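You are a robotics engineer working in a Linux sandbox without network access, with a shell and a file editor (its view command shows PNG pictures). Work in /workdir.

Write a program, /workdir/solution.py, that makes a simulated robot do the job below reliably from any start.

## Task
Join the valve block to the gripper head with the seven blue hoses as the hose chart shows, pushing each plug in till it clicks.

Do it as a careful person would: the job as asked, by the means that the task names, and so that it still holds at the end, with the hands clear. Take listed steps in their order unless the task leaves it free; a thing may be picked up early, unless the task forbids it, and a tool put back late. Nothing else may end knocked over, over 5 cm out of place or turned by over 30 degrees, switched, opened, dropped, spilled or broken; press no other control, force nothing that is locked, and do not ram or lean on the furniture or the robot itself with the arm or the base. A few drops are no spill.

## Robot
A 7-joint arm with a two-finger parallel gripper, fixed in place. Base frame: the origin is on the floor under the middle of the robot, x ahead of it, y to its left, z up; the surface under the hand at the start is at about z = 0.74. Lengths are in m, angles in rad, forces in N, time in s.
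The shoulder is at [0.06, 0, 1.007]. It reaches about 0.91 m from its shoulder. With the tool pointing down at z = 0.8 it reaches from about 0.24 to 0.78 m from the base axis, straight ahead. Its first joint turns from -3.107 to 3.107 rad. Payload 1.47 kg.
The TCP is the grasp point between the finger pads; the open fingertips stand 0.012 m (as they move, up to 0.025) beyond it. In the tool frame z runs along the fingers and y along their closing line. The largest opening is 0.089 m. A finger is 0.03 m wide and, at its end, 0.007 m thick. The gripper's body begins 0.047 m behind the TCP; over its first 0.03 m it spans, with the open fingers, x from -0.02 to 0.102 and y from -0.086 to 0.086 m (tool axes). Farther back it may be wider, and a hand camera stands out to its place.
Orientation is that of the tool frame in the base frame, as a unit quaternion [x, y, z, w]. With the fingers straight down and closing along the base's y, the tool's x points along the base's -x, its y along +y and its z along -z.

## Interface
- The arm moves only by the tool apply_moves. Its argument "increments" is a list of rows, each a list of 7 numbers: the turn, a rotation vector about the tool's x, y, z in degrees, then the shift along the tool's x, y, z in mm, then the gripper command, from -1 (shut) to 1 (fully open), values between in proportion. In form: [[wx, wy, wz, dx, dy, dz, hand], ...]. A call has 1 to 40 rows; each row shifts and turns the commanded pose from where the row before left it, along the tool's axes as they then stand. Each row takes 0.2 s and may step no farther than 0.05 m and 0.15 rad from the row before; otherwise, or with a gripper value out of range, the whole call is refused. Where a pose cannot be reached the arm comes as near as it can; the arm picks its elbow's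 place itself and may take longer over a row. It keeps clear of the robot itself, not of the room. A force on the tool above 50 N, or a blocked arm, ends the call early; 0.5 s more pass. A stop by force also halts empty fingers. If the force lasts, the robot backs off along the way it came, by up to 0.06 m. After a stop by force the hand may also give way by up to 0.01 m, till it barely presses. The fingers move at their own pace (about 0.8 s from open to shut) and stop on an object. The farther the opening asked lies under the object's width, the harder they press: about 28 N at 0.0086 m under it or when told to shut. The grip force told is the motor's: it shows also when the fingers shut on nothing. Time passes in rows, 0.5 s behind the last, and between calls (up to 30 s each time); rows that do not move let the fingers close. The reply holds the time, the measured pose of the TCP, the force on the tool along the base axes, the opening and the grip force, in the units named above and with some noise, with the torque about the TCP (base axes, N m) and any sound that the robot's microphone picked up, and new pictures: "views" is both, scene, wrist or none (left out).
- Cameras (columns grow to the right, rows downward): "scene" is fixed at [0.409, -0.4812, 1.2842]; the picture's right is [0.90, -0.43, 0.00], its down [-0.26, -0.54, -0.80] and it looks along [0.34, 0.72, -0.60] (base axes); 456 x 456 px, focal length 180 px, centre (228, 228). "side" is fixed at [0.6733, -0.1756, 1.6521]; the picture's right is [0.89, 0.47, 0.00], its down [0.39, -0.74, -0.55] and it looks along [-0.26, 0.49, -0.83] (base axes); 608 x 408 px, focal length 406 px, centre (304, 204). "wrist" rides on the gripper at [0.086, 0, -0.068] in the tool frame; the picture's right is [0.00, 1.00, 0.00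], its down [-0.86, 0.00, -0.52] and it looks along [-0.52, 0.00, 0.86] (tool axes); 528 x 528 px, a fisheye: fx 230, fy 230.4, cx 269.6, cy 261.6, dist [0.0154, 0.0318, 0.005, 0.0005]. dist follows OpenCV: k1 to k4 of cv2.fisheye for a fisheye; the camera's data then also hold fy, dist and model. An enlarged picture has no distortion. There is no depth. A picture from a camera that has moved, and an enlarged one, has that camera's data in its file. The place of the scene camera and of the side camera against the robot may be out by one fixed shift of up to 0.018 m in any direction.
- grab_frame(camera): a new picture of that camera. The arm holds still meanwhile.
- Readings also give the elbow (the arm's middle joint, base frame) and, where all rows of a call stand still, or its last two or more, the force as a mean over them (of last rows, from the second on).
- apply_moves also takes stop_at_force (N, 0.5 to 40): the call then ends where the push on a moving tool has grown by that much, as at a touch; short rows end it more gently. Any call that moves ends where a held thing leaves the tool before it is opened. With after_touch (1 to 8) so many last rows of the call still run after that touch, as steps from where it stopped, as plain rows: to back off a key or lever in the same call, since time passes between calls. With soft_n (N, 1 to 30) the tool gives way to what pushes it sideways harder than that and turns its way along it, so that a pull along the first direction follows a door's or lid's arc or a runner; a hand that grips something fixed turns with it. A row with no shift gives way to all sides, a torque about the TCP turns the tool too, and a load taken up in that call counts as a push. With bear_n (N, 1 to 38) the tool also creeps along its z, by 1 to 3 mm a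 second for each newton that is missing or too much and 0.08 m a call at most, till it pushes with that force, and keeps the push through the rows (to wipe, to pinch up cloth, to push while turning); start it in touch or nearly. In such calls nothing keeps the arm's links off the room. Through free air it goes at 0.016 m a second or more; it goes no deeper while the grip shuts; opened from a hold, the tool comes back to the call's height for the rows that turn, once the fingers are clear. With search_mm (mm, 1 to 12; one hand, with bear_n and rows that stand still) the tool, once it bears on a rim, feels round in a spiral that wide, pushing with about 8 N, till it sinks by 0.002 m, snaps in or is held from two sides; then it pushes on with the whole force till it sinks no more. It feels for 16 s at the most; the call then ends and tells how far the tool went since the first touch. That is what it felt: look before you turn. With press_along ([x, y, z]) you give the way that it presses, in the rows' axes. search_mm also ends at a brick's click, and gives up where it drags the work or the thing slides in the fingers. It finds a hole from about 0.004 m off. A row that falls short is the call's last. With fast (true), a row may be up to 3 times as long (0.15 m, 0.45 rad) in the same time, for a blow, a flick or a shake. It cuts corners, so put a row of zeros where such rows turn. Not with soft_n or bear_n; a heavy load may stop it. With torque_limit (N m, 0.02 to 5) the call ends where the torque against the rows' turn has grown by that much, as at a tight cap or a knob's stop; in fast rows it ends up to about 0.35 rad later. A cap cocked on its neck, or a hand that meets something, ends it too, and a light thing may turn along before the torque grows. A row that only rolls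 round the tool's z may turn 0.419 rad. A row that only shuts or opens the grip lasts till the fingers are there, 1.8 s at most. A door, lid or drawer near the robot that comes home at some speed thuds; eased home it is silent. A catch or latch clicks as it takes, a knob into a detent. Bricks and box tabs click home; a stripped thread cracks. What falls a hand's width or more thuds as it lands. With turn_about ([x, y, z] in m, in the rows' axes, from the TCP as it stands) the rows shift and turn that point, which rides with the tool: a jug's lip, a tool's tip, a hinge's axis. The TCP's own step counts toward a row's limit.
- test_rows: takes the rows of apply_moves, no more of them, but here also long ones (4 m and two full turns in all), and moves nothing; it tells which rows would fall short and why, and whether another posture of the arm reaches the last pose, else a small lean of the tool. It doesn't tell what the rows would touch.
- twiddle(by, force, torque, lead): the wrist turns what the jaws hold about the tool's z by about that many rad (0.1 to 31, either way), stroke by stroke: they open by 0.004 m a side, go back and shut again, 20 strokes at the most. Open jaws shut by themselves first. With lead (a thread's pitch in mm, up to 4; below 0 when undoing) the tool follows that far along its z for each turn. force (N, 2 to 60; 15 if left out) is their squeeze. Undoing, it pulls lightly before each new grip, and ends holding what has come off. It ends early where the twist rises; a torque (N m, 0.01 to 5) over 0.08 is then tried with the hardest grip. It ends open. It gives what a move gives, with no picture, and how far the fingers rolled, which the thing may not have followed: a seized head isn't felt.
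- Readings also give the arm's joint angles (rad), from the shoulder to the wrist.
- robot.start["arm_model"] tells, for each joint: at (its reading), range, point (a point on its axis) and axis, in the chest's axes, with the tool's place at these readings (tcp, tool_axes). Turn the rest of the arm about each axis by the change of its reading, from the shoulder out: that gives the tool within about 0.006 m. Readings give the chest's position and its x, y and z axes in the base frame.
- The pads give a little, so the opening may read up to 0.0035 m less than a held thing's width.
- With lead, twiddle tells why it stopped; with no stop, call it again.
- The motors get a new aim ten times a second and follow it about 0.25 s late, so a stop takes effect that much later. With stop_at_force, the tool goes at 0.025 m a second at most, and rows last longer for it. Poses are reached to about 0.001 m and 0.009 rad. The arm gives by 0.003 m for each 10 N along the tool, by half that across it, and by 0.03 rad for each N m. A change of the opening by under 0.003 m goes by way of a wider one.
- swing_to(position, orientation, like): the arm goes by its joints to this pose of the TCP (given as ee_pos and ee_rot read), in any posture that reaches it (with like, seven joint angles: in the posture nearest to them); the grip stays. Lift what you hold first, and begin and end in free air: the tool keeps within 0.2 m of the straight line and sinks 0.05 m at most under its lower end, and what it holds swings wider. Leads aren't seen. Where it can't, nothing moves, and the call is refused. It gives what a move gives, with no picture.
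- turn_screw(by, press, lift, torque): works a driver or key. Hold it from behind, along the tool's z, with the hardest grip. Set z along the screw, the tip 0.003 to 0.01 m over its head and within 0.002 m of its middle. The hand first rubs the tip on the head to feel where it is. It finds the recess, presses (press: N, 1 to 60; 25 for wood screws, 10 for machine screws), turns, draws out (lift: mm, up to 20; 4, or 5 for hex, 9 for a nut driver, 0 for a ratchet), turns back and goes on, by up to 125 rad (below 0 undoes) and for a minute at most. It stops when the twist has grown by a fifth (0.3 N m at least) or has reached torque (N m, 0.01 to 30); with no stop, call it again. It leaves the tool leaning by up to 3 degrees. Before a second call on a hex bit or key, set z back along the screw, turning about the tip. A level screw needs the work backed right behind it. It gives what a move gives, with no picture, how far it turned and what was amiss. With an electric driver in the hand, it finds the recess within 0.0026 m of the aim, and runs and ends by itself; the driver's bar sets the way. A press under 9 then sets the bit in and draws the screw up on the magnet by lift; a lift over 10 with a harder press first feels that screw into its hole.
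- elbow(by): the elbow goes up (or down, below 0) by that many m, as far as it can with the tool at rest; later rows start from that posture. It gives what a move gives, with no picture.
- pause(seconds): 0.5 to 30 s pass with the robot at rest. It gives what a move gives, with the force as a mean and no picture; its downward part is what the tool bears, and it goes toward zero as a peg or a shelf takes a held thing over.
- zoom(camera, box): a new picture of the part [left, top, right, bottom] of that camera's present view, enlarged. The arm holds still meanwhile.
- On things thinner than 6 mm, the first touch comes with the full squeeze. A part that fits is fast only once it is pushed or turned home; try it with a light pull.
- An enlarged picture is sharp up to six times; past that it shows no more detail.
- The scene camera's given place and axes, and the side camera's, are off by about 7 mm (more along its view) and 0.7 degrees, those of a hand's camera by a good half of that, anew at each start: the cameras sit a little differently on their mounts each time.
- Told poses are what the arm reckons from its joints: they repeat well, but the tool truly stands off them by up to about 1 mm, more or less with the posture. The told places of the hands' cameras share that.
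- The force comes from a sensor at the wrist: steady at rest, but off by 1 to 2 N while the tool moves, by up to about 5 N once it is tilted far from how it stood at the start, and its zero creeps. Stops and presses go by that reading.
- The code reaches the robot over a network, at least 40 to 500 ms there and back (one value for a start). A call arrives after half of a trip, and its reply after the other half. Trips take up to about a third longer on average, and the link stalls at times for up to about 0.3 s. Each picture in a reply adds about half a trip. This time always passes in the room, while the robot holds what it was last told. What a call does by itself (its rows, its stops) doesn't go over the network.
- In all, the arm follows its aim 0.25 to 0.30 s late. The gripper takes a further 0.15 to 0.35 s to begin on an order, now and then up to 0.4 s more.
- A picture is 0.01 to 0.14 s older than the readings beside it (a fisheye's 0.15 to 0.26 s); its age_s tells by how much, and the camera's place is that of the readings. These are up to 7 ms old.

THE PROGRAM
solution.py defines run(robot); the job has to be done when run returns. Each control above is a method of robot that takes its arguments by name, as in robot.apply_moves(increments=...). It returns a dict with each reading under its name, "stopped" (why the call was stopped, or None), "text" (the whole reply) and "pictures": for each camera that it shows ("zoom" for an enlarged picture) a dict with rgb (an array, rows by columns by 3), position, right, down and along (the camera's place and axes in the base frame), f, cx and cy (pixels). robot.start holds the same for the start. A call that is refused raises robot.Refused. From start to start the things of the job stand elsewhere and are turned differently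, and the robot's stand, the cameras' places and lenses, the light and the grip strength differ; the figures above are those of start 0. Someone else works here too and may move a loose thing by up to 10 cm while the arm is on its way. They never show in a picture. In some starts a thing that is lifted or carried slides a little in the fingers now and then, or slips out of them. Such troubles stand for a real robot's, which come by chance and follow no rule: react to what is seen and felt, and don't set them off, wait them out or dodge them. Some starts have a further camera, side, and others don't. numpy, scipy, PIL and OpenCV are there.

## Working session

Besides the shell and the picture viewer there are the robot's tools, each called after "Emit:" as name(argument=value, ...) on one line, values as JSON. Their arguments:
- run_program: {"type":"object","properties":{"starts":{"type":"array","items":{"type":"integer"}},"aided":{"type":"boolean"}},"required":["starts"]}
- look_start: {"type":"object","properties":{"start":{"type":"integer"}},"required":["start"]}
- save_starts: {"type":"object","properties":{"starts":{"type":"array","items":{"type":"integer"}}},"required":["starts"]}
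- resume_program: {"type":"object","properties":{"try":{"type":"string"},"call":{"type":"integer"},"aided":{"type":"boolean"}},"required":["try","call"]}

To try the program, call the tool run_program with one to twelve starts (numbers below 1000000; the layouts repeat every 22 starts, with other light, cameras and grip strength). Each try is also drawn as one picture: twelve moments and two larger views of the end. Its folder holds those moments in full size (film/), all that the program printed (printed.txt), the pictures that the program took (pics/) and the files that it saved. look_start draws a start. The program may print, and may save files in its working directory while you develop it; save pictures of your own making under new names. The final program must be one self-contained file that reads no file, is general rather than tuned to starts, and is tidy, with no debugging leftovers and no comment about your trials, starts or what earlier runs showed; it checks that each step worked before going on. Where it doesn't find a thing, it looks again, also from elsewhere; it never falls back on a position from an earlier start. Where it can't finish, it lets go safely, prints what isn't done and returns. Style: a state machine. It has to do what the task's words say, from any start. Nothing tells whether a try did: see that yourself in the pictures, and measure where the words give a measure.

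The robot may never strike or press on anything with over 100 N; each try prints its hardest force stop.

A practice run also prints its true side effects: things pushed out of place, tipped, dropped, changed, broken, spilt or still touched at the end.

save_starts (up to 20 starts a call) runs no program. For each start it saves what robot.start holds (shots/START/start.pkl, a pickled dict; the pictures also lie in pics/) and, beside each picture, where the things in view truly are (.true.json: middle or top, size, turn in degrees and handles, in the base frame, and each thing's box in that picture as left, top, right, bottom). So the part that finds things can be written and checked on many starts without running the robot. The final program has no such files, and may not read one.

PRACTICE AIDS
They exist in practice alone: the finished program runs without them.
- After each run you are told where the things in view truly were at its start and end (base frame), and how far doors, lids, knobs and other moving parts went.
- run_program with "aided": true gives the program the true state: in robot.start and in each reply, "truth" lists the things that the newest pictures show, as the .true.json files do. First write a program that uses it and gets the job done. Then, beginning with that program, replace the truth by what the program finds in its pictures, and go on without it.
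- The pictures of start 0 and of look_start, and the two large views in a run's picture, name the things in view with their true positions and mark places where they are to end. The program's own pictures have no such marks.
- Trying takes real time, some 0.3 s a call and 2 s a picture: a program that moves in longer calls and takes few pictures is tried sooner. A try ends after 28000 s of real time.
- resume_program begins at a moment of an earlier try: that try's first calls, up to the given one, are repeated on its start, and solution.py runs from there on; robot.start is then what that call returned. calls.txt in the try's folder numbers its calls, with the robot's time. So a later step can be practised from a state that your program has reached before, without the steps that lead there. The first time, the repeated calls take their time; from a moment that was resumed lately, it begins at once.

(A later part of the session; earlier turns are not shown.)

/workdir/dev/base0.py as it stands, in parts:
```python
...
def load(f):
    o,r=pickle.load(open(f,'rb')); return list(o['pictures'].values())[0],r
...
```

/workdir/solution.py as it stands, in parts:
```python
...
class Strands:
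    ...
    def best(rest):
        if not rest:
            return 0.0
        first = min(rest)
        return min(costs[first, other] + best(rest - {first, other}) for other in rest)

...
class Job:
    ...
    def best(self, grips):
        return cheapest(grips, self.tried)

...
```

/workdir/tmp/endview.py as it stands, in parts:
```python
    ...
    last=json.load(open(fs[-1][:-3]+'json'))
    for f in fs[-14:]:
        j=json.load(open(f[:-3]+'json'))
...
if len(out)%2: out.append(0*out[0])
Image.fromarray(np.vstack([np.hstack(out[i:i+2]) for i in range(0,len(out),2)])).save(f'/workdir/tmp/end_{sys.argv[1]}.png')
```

View /workdir/tmp/end_4015.png

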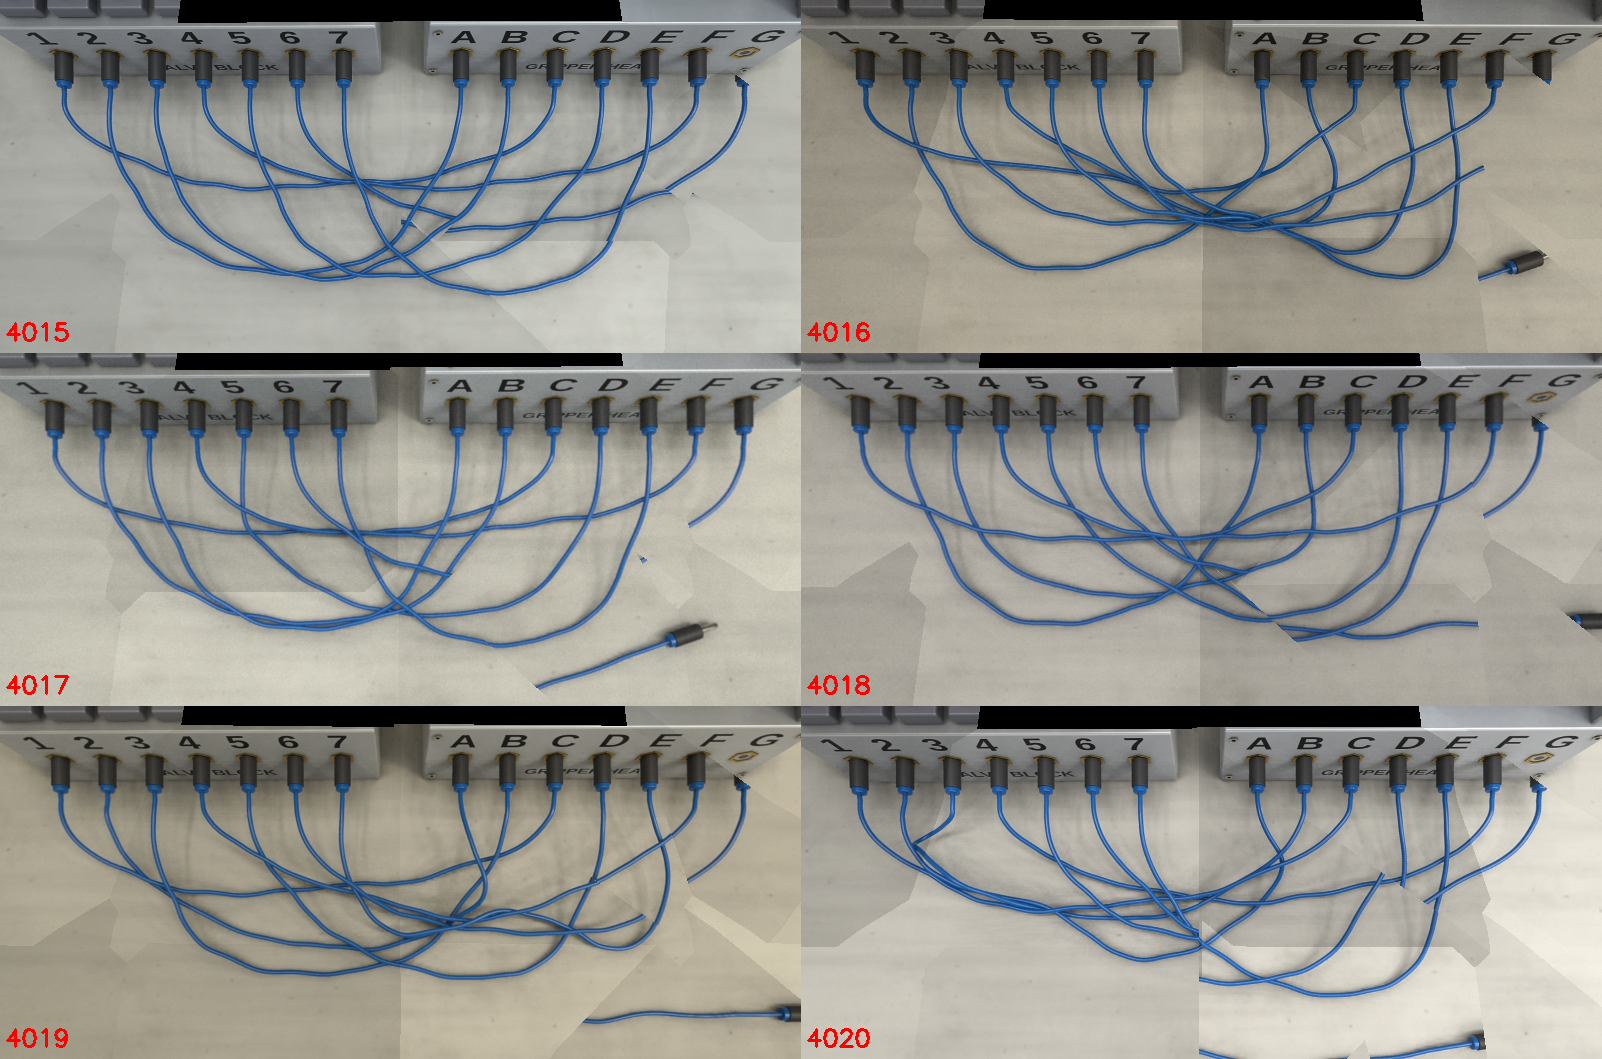

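View /workdir/tmp/end_4021.png

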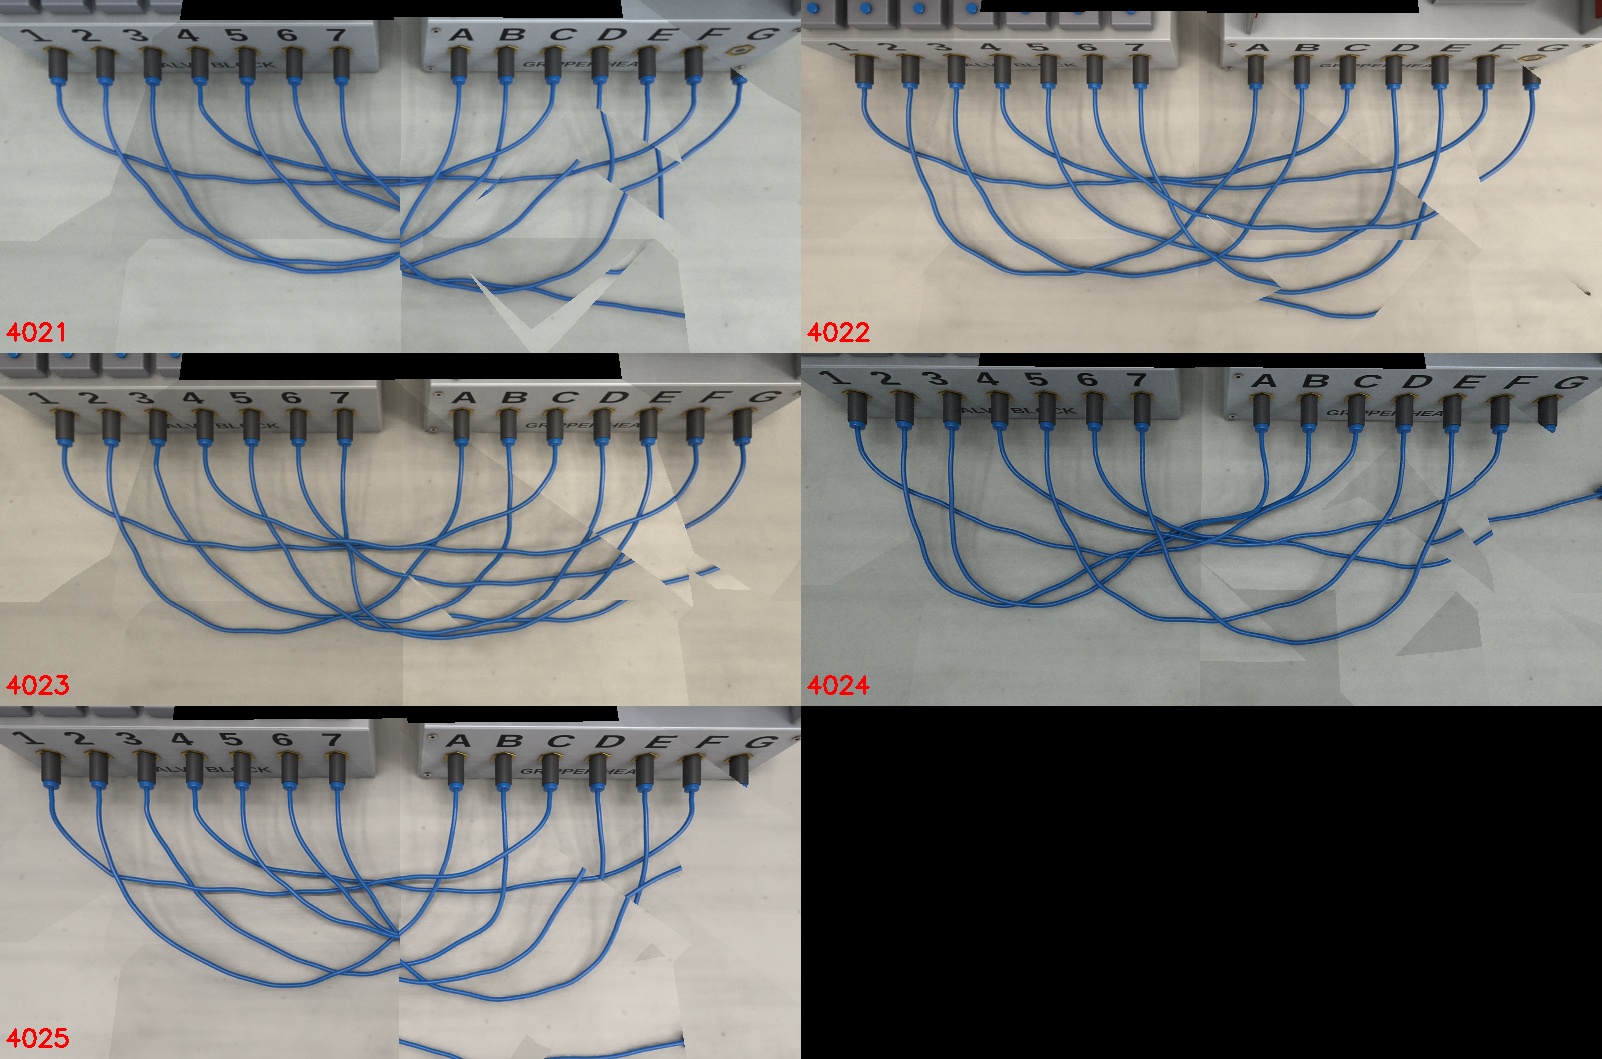

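```bash
cd /workdir && python3 - <<'E'
s=open('tmp/endview.py').read()
s=s.replace("    for f in fs[-14:]:","""    calls=[l.split()[-1] for l in open(f'/workdir/runs/037_start{s}/calls.txt') if l.strip()]
    n=next(i for i,c_ in enumerate(calls[::-1]) if c_!='zoom'); print(s,n)
    for f in fs[-n:]:""").replace("end_{sys","last_{sys")
open('tmp/endview.py','w').write(s)
E
python3 tmp/endview.py 4015 4016 4017 4018 4019 4020 && python3 tmp/endview.py 4021 4022 4023 4024 4025
```

```text
4015 8
4016 8
4017 8
4018 8
4019 8
4020 8
4021 8
4022 8
4023 8
4024 8
4025 8
```

View /workdir/tmp/last_4015.png

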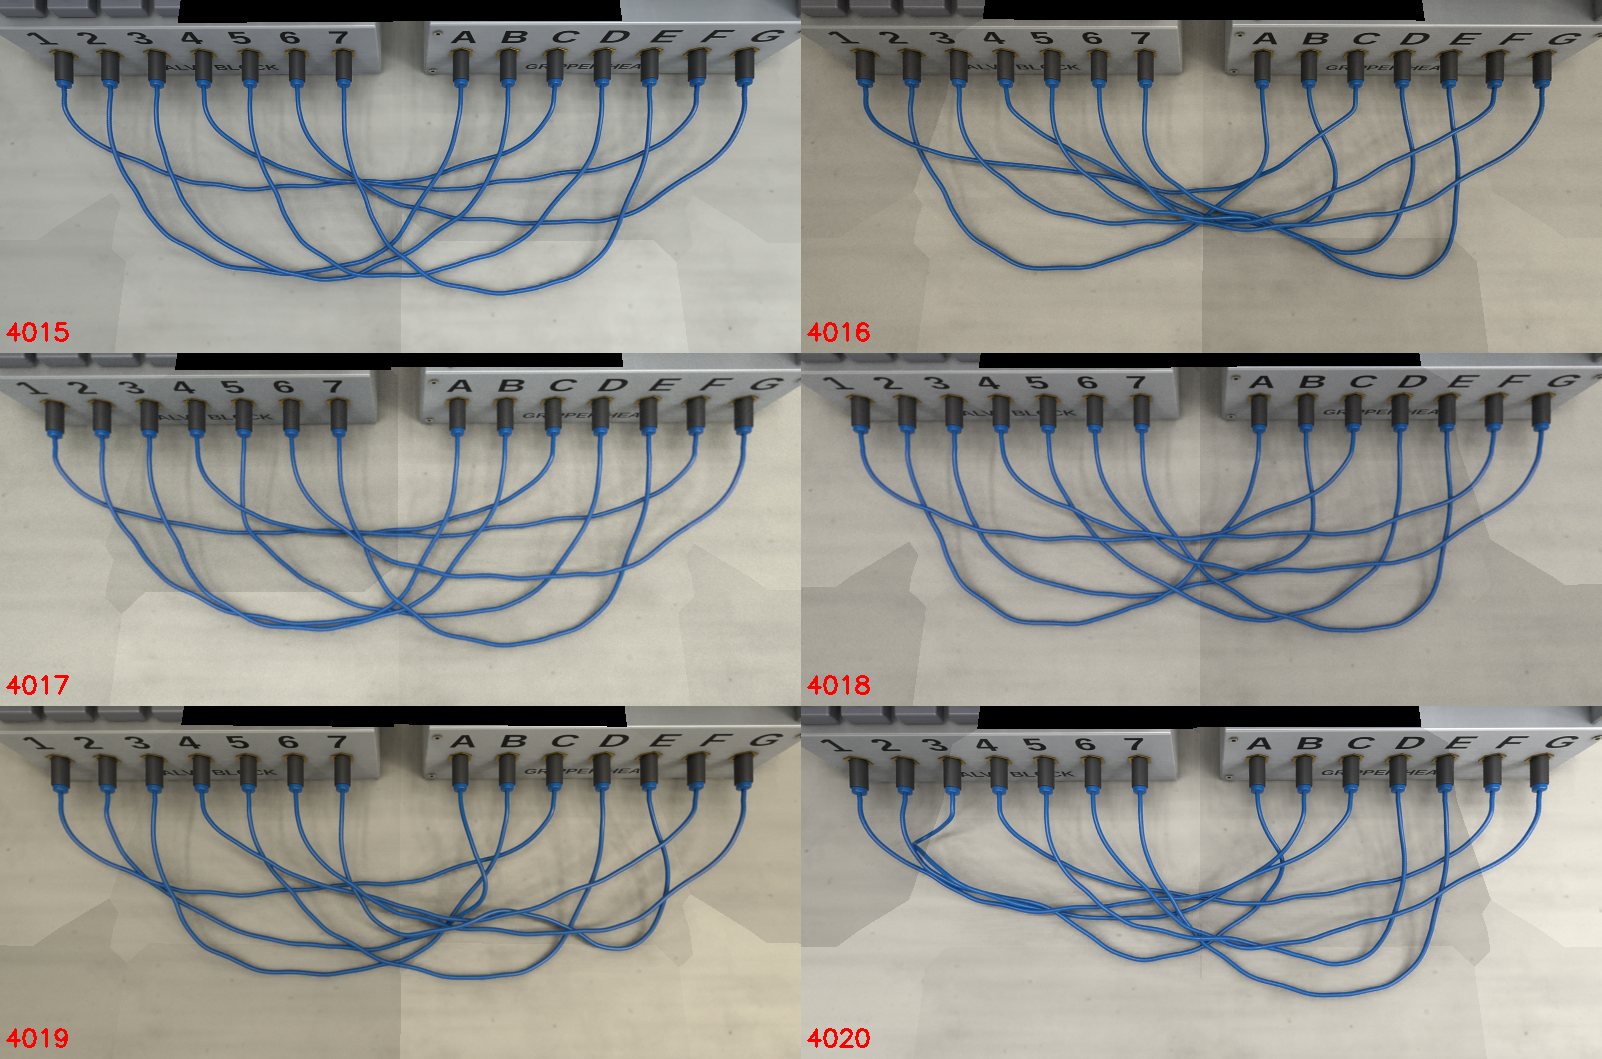

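View /workdir/tmp/last_4021.png

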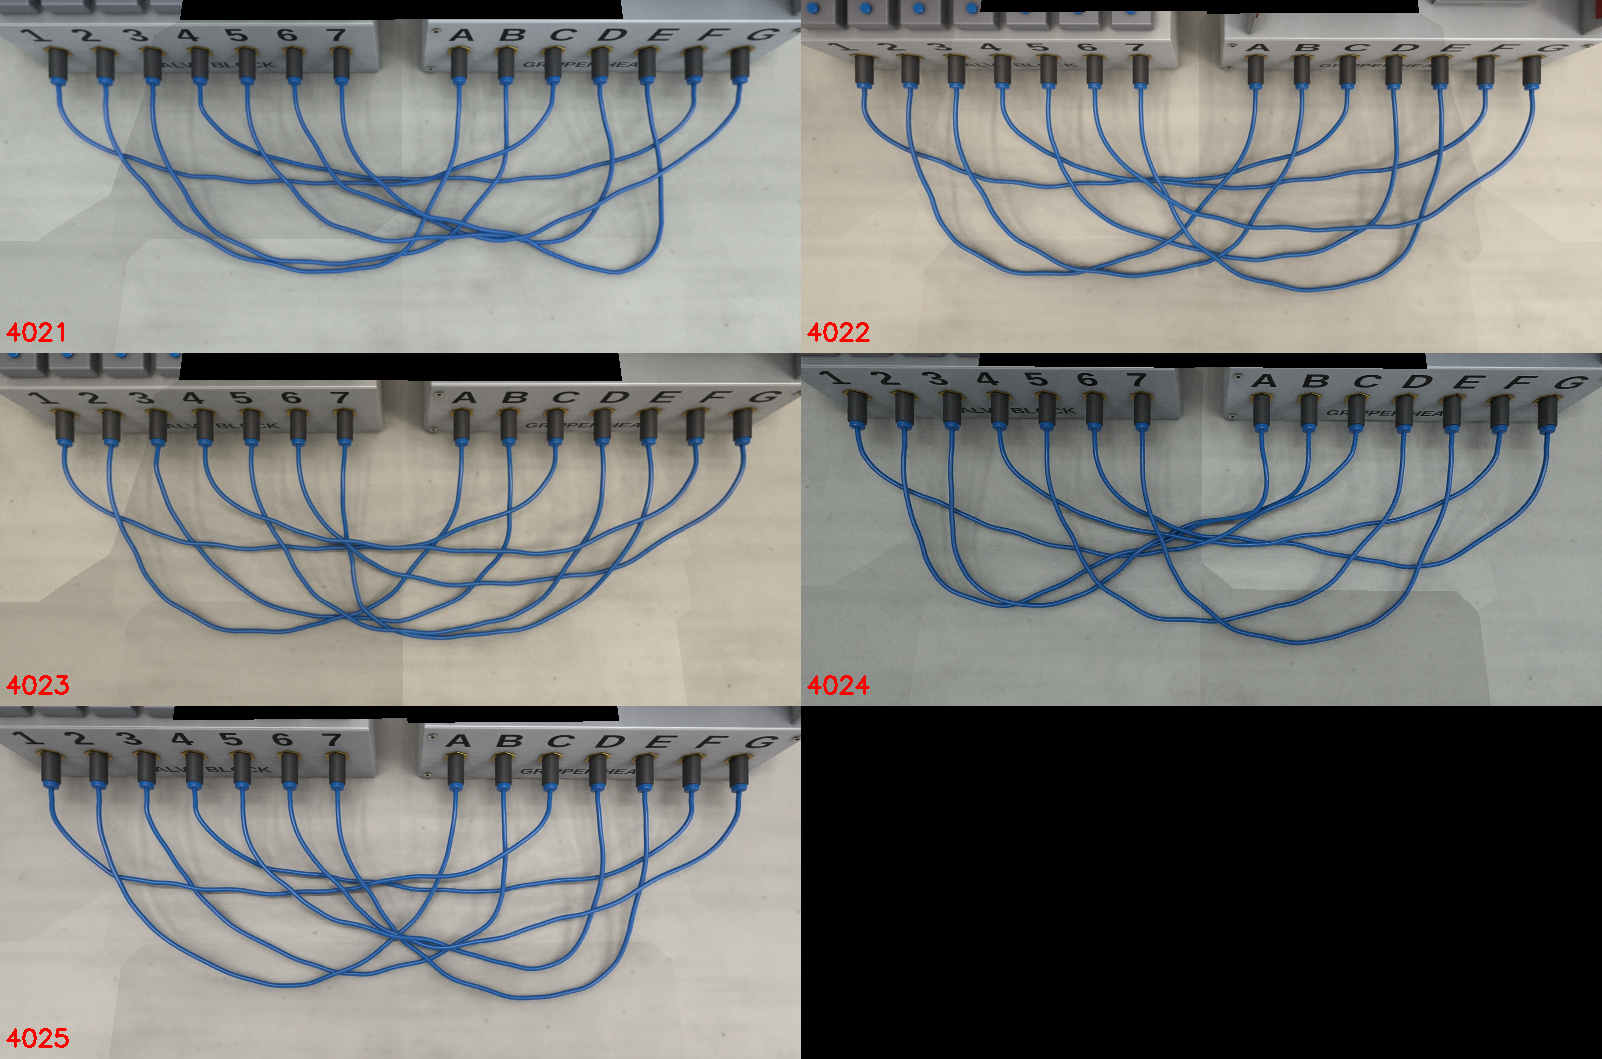

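```bash
cd /workdir && grep -n -B6 -A3 "not between the fingers\|the fingers met something\|no room for the fingers" solution.py; grep -n "check_width()" solution.py
```

```text
1718-        arm.move(pose.moved(0.012 * UP), stop_at_force=8)
1719-        for height in (0.0012, 0.0004, -0.0004, -0.0012, -0.002):
1720-            before = arm.force[2]
1721-            if not arm.move(pose.moved(height * UP), stop_at_force=3) or arm.force[2] - before > 1.5:
1722-                break
1723-        if arm.pose.p[2] > pose.p[2] + 0.006:
1724:            raise Trouble("the fingers met something")
1725-        arm.move(Pose(at_height(pose.p, arm.pose.p[2] + 0.0006), pose.axes))
1726-
1727-    # ----- taking a plug
--
1777-        arm.grip(0)
1778-        self.grip, self.held = grip, in_hand(arm.pose, grip.plug)
1779-        self.check_width()
1780-
1781-    def check_width(self):
1782-        if not -0.0025 < self.arm.width - self.grip.width < 0.0015:
1783:            raise Trouble("the plug is not between the fingers")
1784-
1785-    def check_hand(self):
1786-        """Looks how the plug sits in the fingers, in case it has slid."""
--
1823-    def shift_by_plug(self):
1824-        return self.move_plug(*self.close_look())
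1825-
1826-    def move_plug(self, seen, clutter):
1827-        grip = self.best_now(shifting_grips(self.bench, clutter, seen))
1828-        if grip is None:
1829:            raise Trouble("there is no room for the fingers")
1830-        self.close_on(grip)
1831-        return self.lay_down
1832-
--
1835-        self.tried.append(grip)
1836-        arm.set_opening(grip.opening)
1837-        self.hover(grip.pose.moved(0.03 * UP))
1838-        self.set_down(grip.pose.moved(hose_offset(arm, self.table, grip.pose)))
1839-        arm.grip(0)
1840-        if not 0.0015 < arm.width < 0.0055:
1841:            raise Trouble("the hose is not between the fingers")
1842-        self.held = in_hand(arm.pose, grip.plug)
1843-        return self.lay_down
1844-
1779:        self.check_width()
1788:        self.check_width()
1946:        self.check_width()
```

```bash
cd /workdir && sed -n 1768,1800p solution.py; python3 - <<'E'
import glob,json,numpy as np
for r in ('036_start4010','037_start4016'):
    print(r)
    L=[l.split() for l in open(f'runs/{r}/calls.txt') if l.strip()]
    s=''.join({'zoom':'z','apply_moves':'m','swing_to':'S','test_rows':'t','grab_frame':'g','pause':'p','elbow':'e'}.get(l[3],'?') if len(l)>3 else '?' for l in L)
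    import re
    pos=0
    for m in re.finditer(r'z{6,}',s):
        print(pos,L[pos][1],s[pos:m.start()],'z*%d'%len(m.group())); pos=m.end()
E
```

```text
        arm = self.arm
        if self.tried and grip.near(self.tried[-1]):
            self.tried.pop()
        self.tried.append(grip)
        arm.grip(grip.opening)
        arm.move(grip.pose.moved(0.018 * UP), stop_at_force=8)
        arm.move(grip.pose, stop_at_force=4)
        if math.dist(arm.pose.p, grip.pose.p) > 0.0025:
            raise Trouble("the fingers did not get round the plug")
        arm.grip(0)
        self.grip, self.held = grip, in_hand(arm.pose, grip.plug)
        self.check_width()

    def check_width(self):
        if not -0.0025 < self.arm.width - self.grip.width < 0.0015:
            raise Trouble("the plug is not between the fingers")

    def check_hand(self):
        """Looks how the plug sits in the fingers, in case it has slid."""
        arm = self.arm
        self.check_width()
        axis = arm.pose.axes @ unit(self.held.axes[:, 0] * [1, 0, 1])
        guess = Plug(arm.pose.to_room(self.held.p * [1, 0, 1]), yaw_of(axis), np.arcsin(axis[2]))
        views = [arm.zoom(guess.box(0.009))]
        doubt = (0.004, 0.001, 0.002, 0.02, 0.1)
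        seen, share = locate_plug(views, [replace(guess, pitch=guess.pitch + turn)
                                          for turn in (0, 0.12, -0.12)], doubt)
        if share < 0.6:
            slid = [replace(guess, centre=guess.at(along), pitch=guess.pitch + turn)
                    for along in (-0.007, 0, 0.007) for turn in (0, 0.25, -0.25, 0.5, -0.5)]
            seen, share = locate_plug(views, [seen] + slid, doubt)
        near, near_share = fit_plug(views, guess, doubt, (0.0012, 0.0008, 0.0005, 0.0005))
        if near_share > share - 0.04:
036_start4010
0 3.4 SmgmzzzmzzmzzSmzzSmzzSmzzmm z*8
35 48.4 mmzmmmmmmmmmmSm z*8
58 90.1 mmzmmmmmmzmmmmmmmmmmmSm z*8
89 148.2 mmmmmmmmmmmmmmmSm z*8
114 182.7 mmzmmmmmmzmmmmmmmmmmmSm z*8
145 233.8 mmzmzmmmmmmmmmmmSm z*8
171 271.1 mmzmzmmmmmmmmmmmm z*8
196 307.8 mmzmmmmmmmmmmmmSm z*8
221 344.8 mmzmmmmmmzmmmmmmmmmmmSm z*8
252 396.4 mmzmmmmmmzmmmmmmmmmmmm z*8
282 452.6 mmzmmmmmmmmmmmm z*8
305 486.7 mmzmmmmmmzmmmmmmmmmmmSm z*8
336 541.1 mmzmmmmmmzmmmmmmmmmmmm z*8
366 594.0 mmzmmmmmmzmmmmmmmmmmmSm z*8
397 644.8 mmmmmmmmmmmmmmmm z*8
421 676.8 mmzmmmmmmmm z*8
440 702.5 mmzmzmmmmmmmmmmmm z*8
465 741.4 mmzmmmmmmmmmmm z*8
487 778.3 mmzmmmmmmmmmmSm z*8
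510 813.2 mmzmmmmmmzmmmmmmmmmmmm z*8
540 867.7 mmzmmmmmmmmmmm z*8
562 901.8 mmzmmmmmmzmmmmmmmmmmmSm z*8
593 954.8 mmzmmmmmmmmmmm z*8
615 995.7 mmzmmmmmmzmmmmmmmmmmmSm z*8
646 1060.5 mmzmmmmmmmmmmSm z*8
669 1099.2 mmzmmmmmmmmmmm z*8
691 1131.0 mmzmmmmmmzmmmmmmmmmmmm z*8
721 1181.9 mmzmmmmmmzmmmmmmmmmmmSm z*8
752 1233.5 mmzmmmmmmzmmmmmmmmmmmSm z*8
783 1287.3 mmzmmmmmmzmmmmmmmmmmmSm z*8
037_start4016
0 4.0 SmgmzzzmzzmzzSmzzSmzzSmzzmSm z*8
36 40.6 mmzmmmmmmzmmmmmmmmmmmm z*8
66 92.9 mmzmmmmmmmmmmSm z*8
89 126.2 mmmmmmmmmmmSm z*8
110 152.0 mmmmmmmmmmmm z*8
130 175.1 mmzmmmmmmzmmmmmmmmmmmSm z*8
161 219.9 mmzmmmmmmzmmmmmmmmmmmm z*8
191 268.9 mmzmmmmmmmmmmm z*8
213 300.8 mmzmmmmmmzmmmmmmmmmmmSm z*8
244 346.7 mmzmmmmmmzmmmmmmmmmmmm z*8
274 396.0 mmzmmmmmmzmmmmmmmmmmmSm z*8
305 439.6 mmzmmmmmmzmmmmmmmmmmmm z*8
335 483.2 mmmmmmmmmmmmmmmm z*8
359 509.2 mmzmmmmmmmmmm z*8
380 530.9 mmzmzmmmmmmmmmmmm z*8
405 565.5 mmzmmmmmmmmmmm z*8
427 593.4 mmzmmmmmmmmmmSm z*8
450 623.2 mmzmmmmmmzmmmmmmmmmmmSm z*8
481 663.4 mmzmmmmmmmmmmm z*8
503 696.3 mmzmzmmmmmmmmmmmm z*8
528 728.6 mmzmmmmmmmmmmm z*8
550 757.6 mmzmmmmmmmmmmm z*8
572 783.9 mmzmzmmmmmmmmmmmSm z*8
598 824.0 mmzmzmmmmmmmmmmmm z*8
623 853.2 mmzmmmmmmzmmmmmmmmmmmm z*8
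653 895.4 mmzmmmmmmzmmmmmmmmmmmm z*8
683 948.0 mmzmmmmmmzmmmmmmmmmmmSm z*8
714 993.2 mmzmmmmmmmmmmm z*8
736 1022.8 mmzmmmmmmzmmmmmmmmmmmm z*8
766 1068.7 mmzmmmmmmzmmmmmmmmmmmSm z*8
797 1114.3 mmzmmmmmmzmmmmmmmmmmmSm z*8
```

```bash
cd /workdir && python3 - <<'E'
import glob,json,numpy as np,cv2
from PIL import Image
rows=[]
for r,pos in (('036_start4010',423),('037_start4016',361)):
    L=[l.split() for l in open(f'runs/{r}/calls.txt') if l.strip()]
    k=sum(l[3]=='zoom' for l in L[:pos]); assert L[pos][3]=='zoom'
    print(r,[(l[0],l[1],l[3][:4]) for l in L[pos:pos+12]])
    fs=sorted(glob.glob(f'runs/{r}/pics/*_zoom.png'),key=lambda f:int(f.split('/')[-1].split('_')[0]))
    j=json.load(open(fs[k][:-3]+'json'));I=Image.open(fs[k])
    ray=np.array(j['along'])+np.array(j['right'])*(I.size[0]/2-j['cx'])/j['f']+np.array(j['down'])*(I.size[1]/2-j['cy'])/j['f']
    c=np.array(j['position'])+ray*(0.747-j['position'][2])/ray[2]
    u,v=np.meshgrid(np.linspace(-.12,.12,480),np.linspace(-.12,.12,480));P=np.dstack([c[0]-v,c[1]-u,0*u+.747])
    row=[]
    for group in (fs[k-8:k],None,fs[k+1:k+9]):
        if group is None: row.append(np.array(I.convert('RGB').resize((480,480))));continue
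        img=np.zeros((480,480,3),np.uint8);best=np.full(u.shape,9.)
        for f in group:
            j=json.load(open(f[:-3]+'json'));A=np.array(Image.open(f).convert('RGB'));Q=P-j['position'];w=Q@np.array(j['along'])
            x=j['cx']+j['f']*(Q@np.array(j['right']))/w;y=j['cy']+j['f']*(Q@np.array(j['down']))/w
            m=np.maximum(abs(x/A.shape[1]-.5),abs(y/A.shape[0]-.5));ok=(m<.495)&(m<best)&(w>0)
            img[ok]=cv2.remap(A,x.astype('f'),y.astype('f'),1)[ok];best[ok]=m[ok]
        row.append(img)
    rows.append(np.hstack(row))
Image.fromarray(np.vstack(rows)).save('tmp/retry_view.png')
E
cmp solution.py tmp/final_036.py && echo unchanged
```

```text
036_start4010 [('424', '678.7', 'zoom'), ('425', '680.6', 'appl'), ('426', '682.5', 'appl'), ('427', '684.0', 'appl'), ('428', '685.8', 'appl'), ('429', '687.5', 'appl'), ('430', '688.9', 'appl'), ('431', '692.1', 'appl'), ('432', '693.1', 'appl'), ('433', '693.4', 'zoom'), ('434', '693.8', 'zoom'), ('435', '694.1', 'zoom')]
037_start4016 [('362', '510.7', 'zoom'), ('363', '512.4', 'appl'), ('364', '514.0', 'appl'), ('365', '515.4', 'appl'), ('366', '517.1', 'appl'), ('367', '518.1', 'appl'), ('368', '519.2', 'appl'), ('369', '520.0', 'appl'), ('370', '521.1', 'appl'), ('371', '524.2', 'appl'), ('372', '525.0', 'appl'), ('373', '525.1', 'zoom')]
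unchanged
```

View /workdir/tmp/retry_view.png

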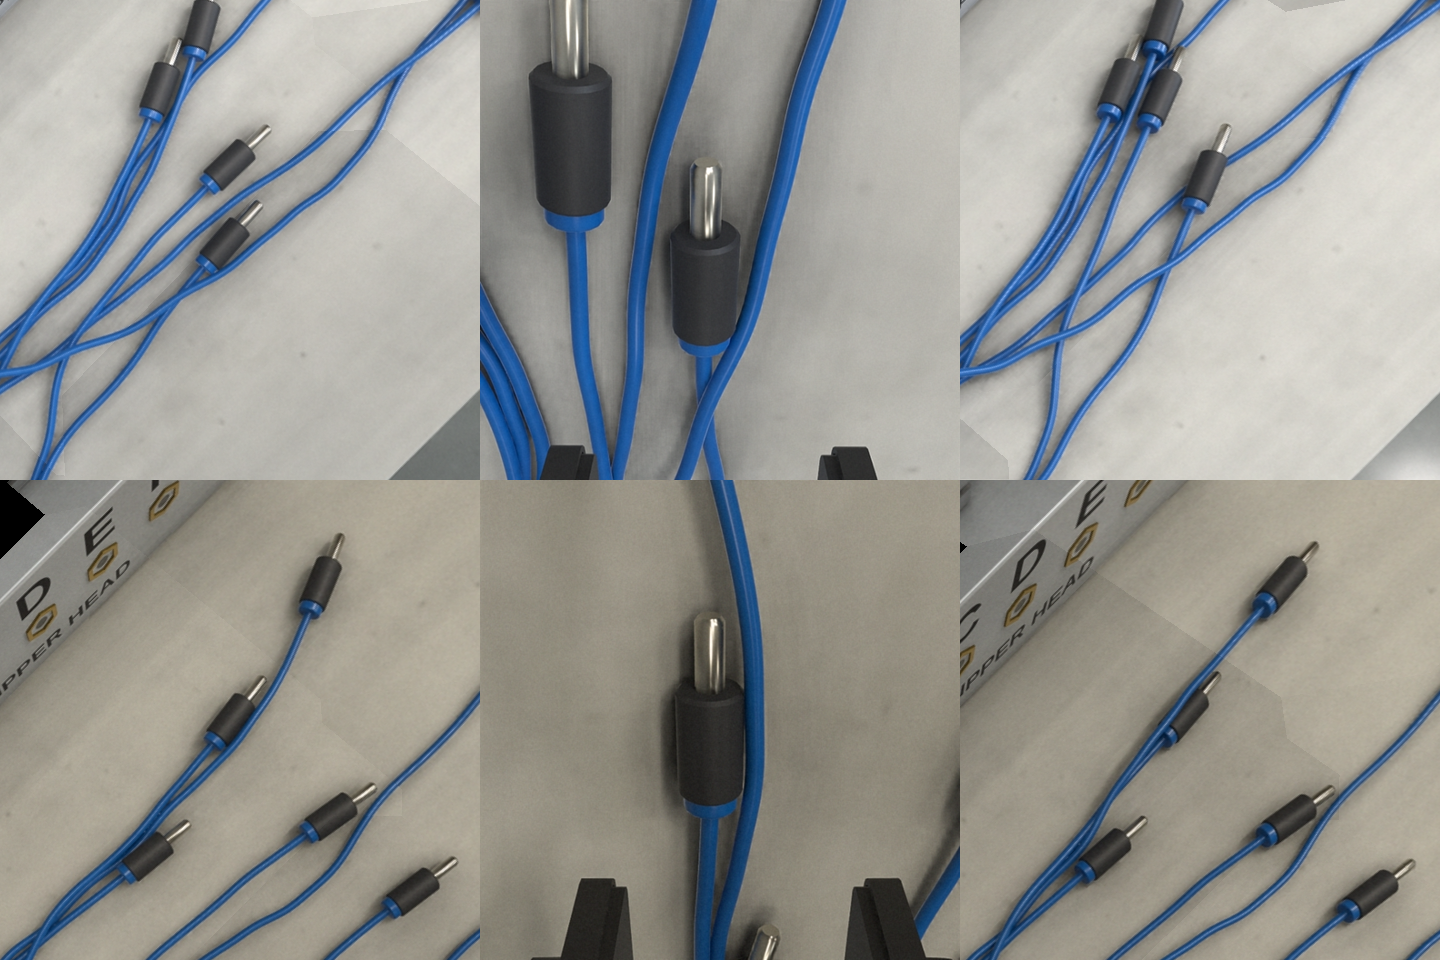

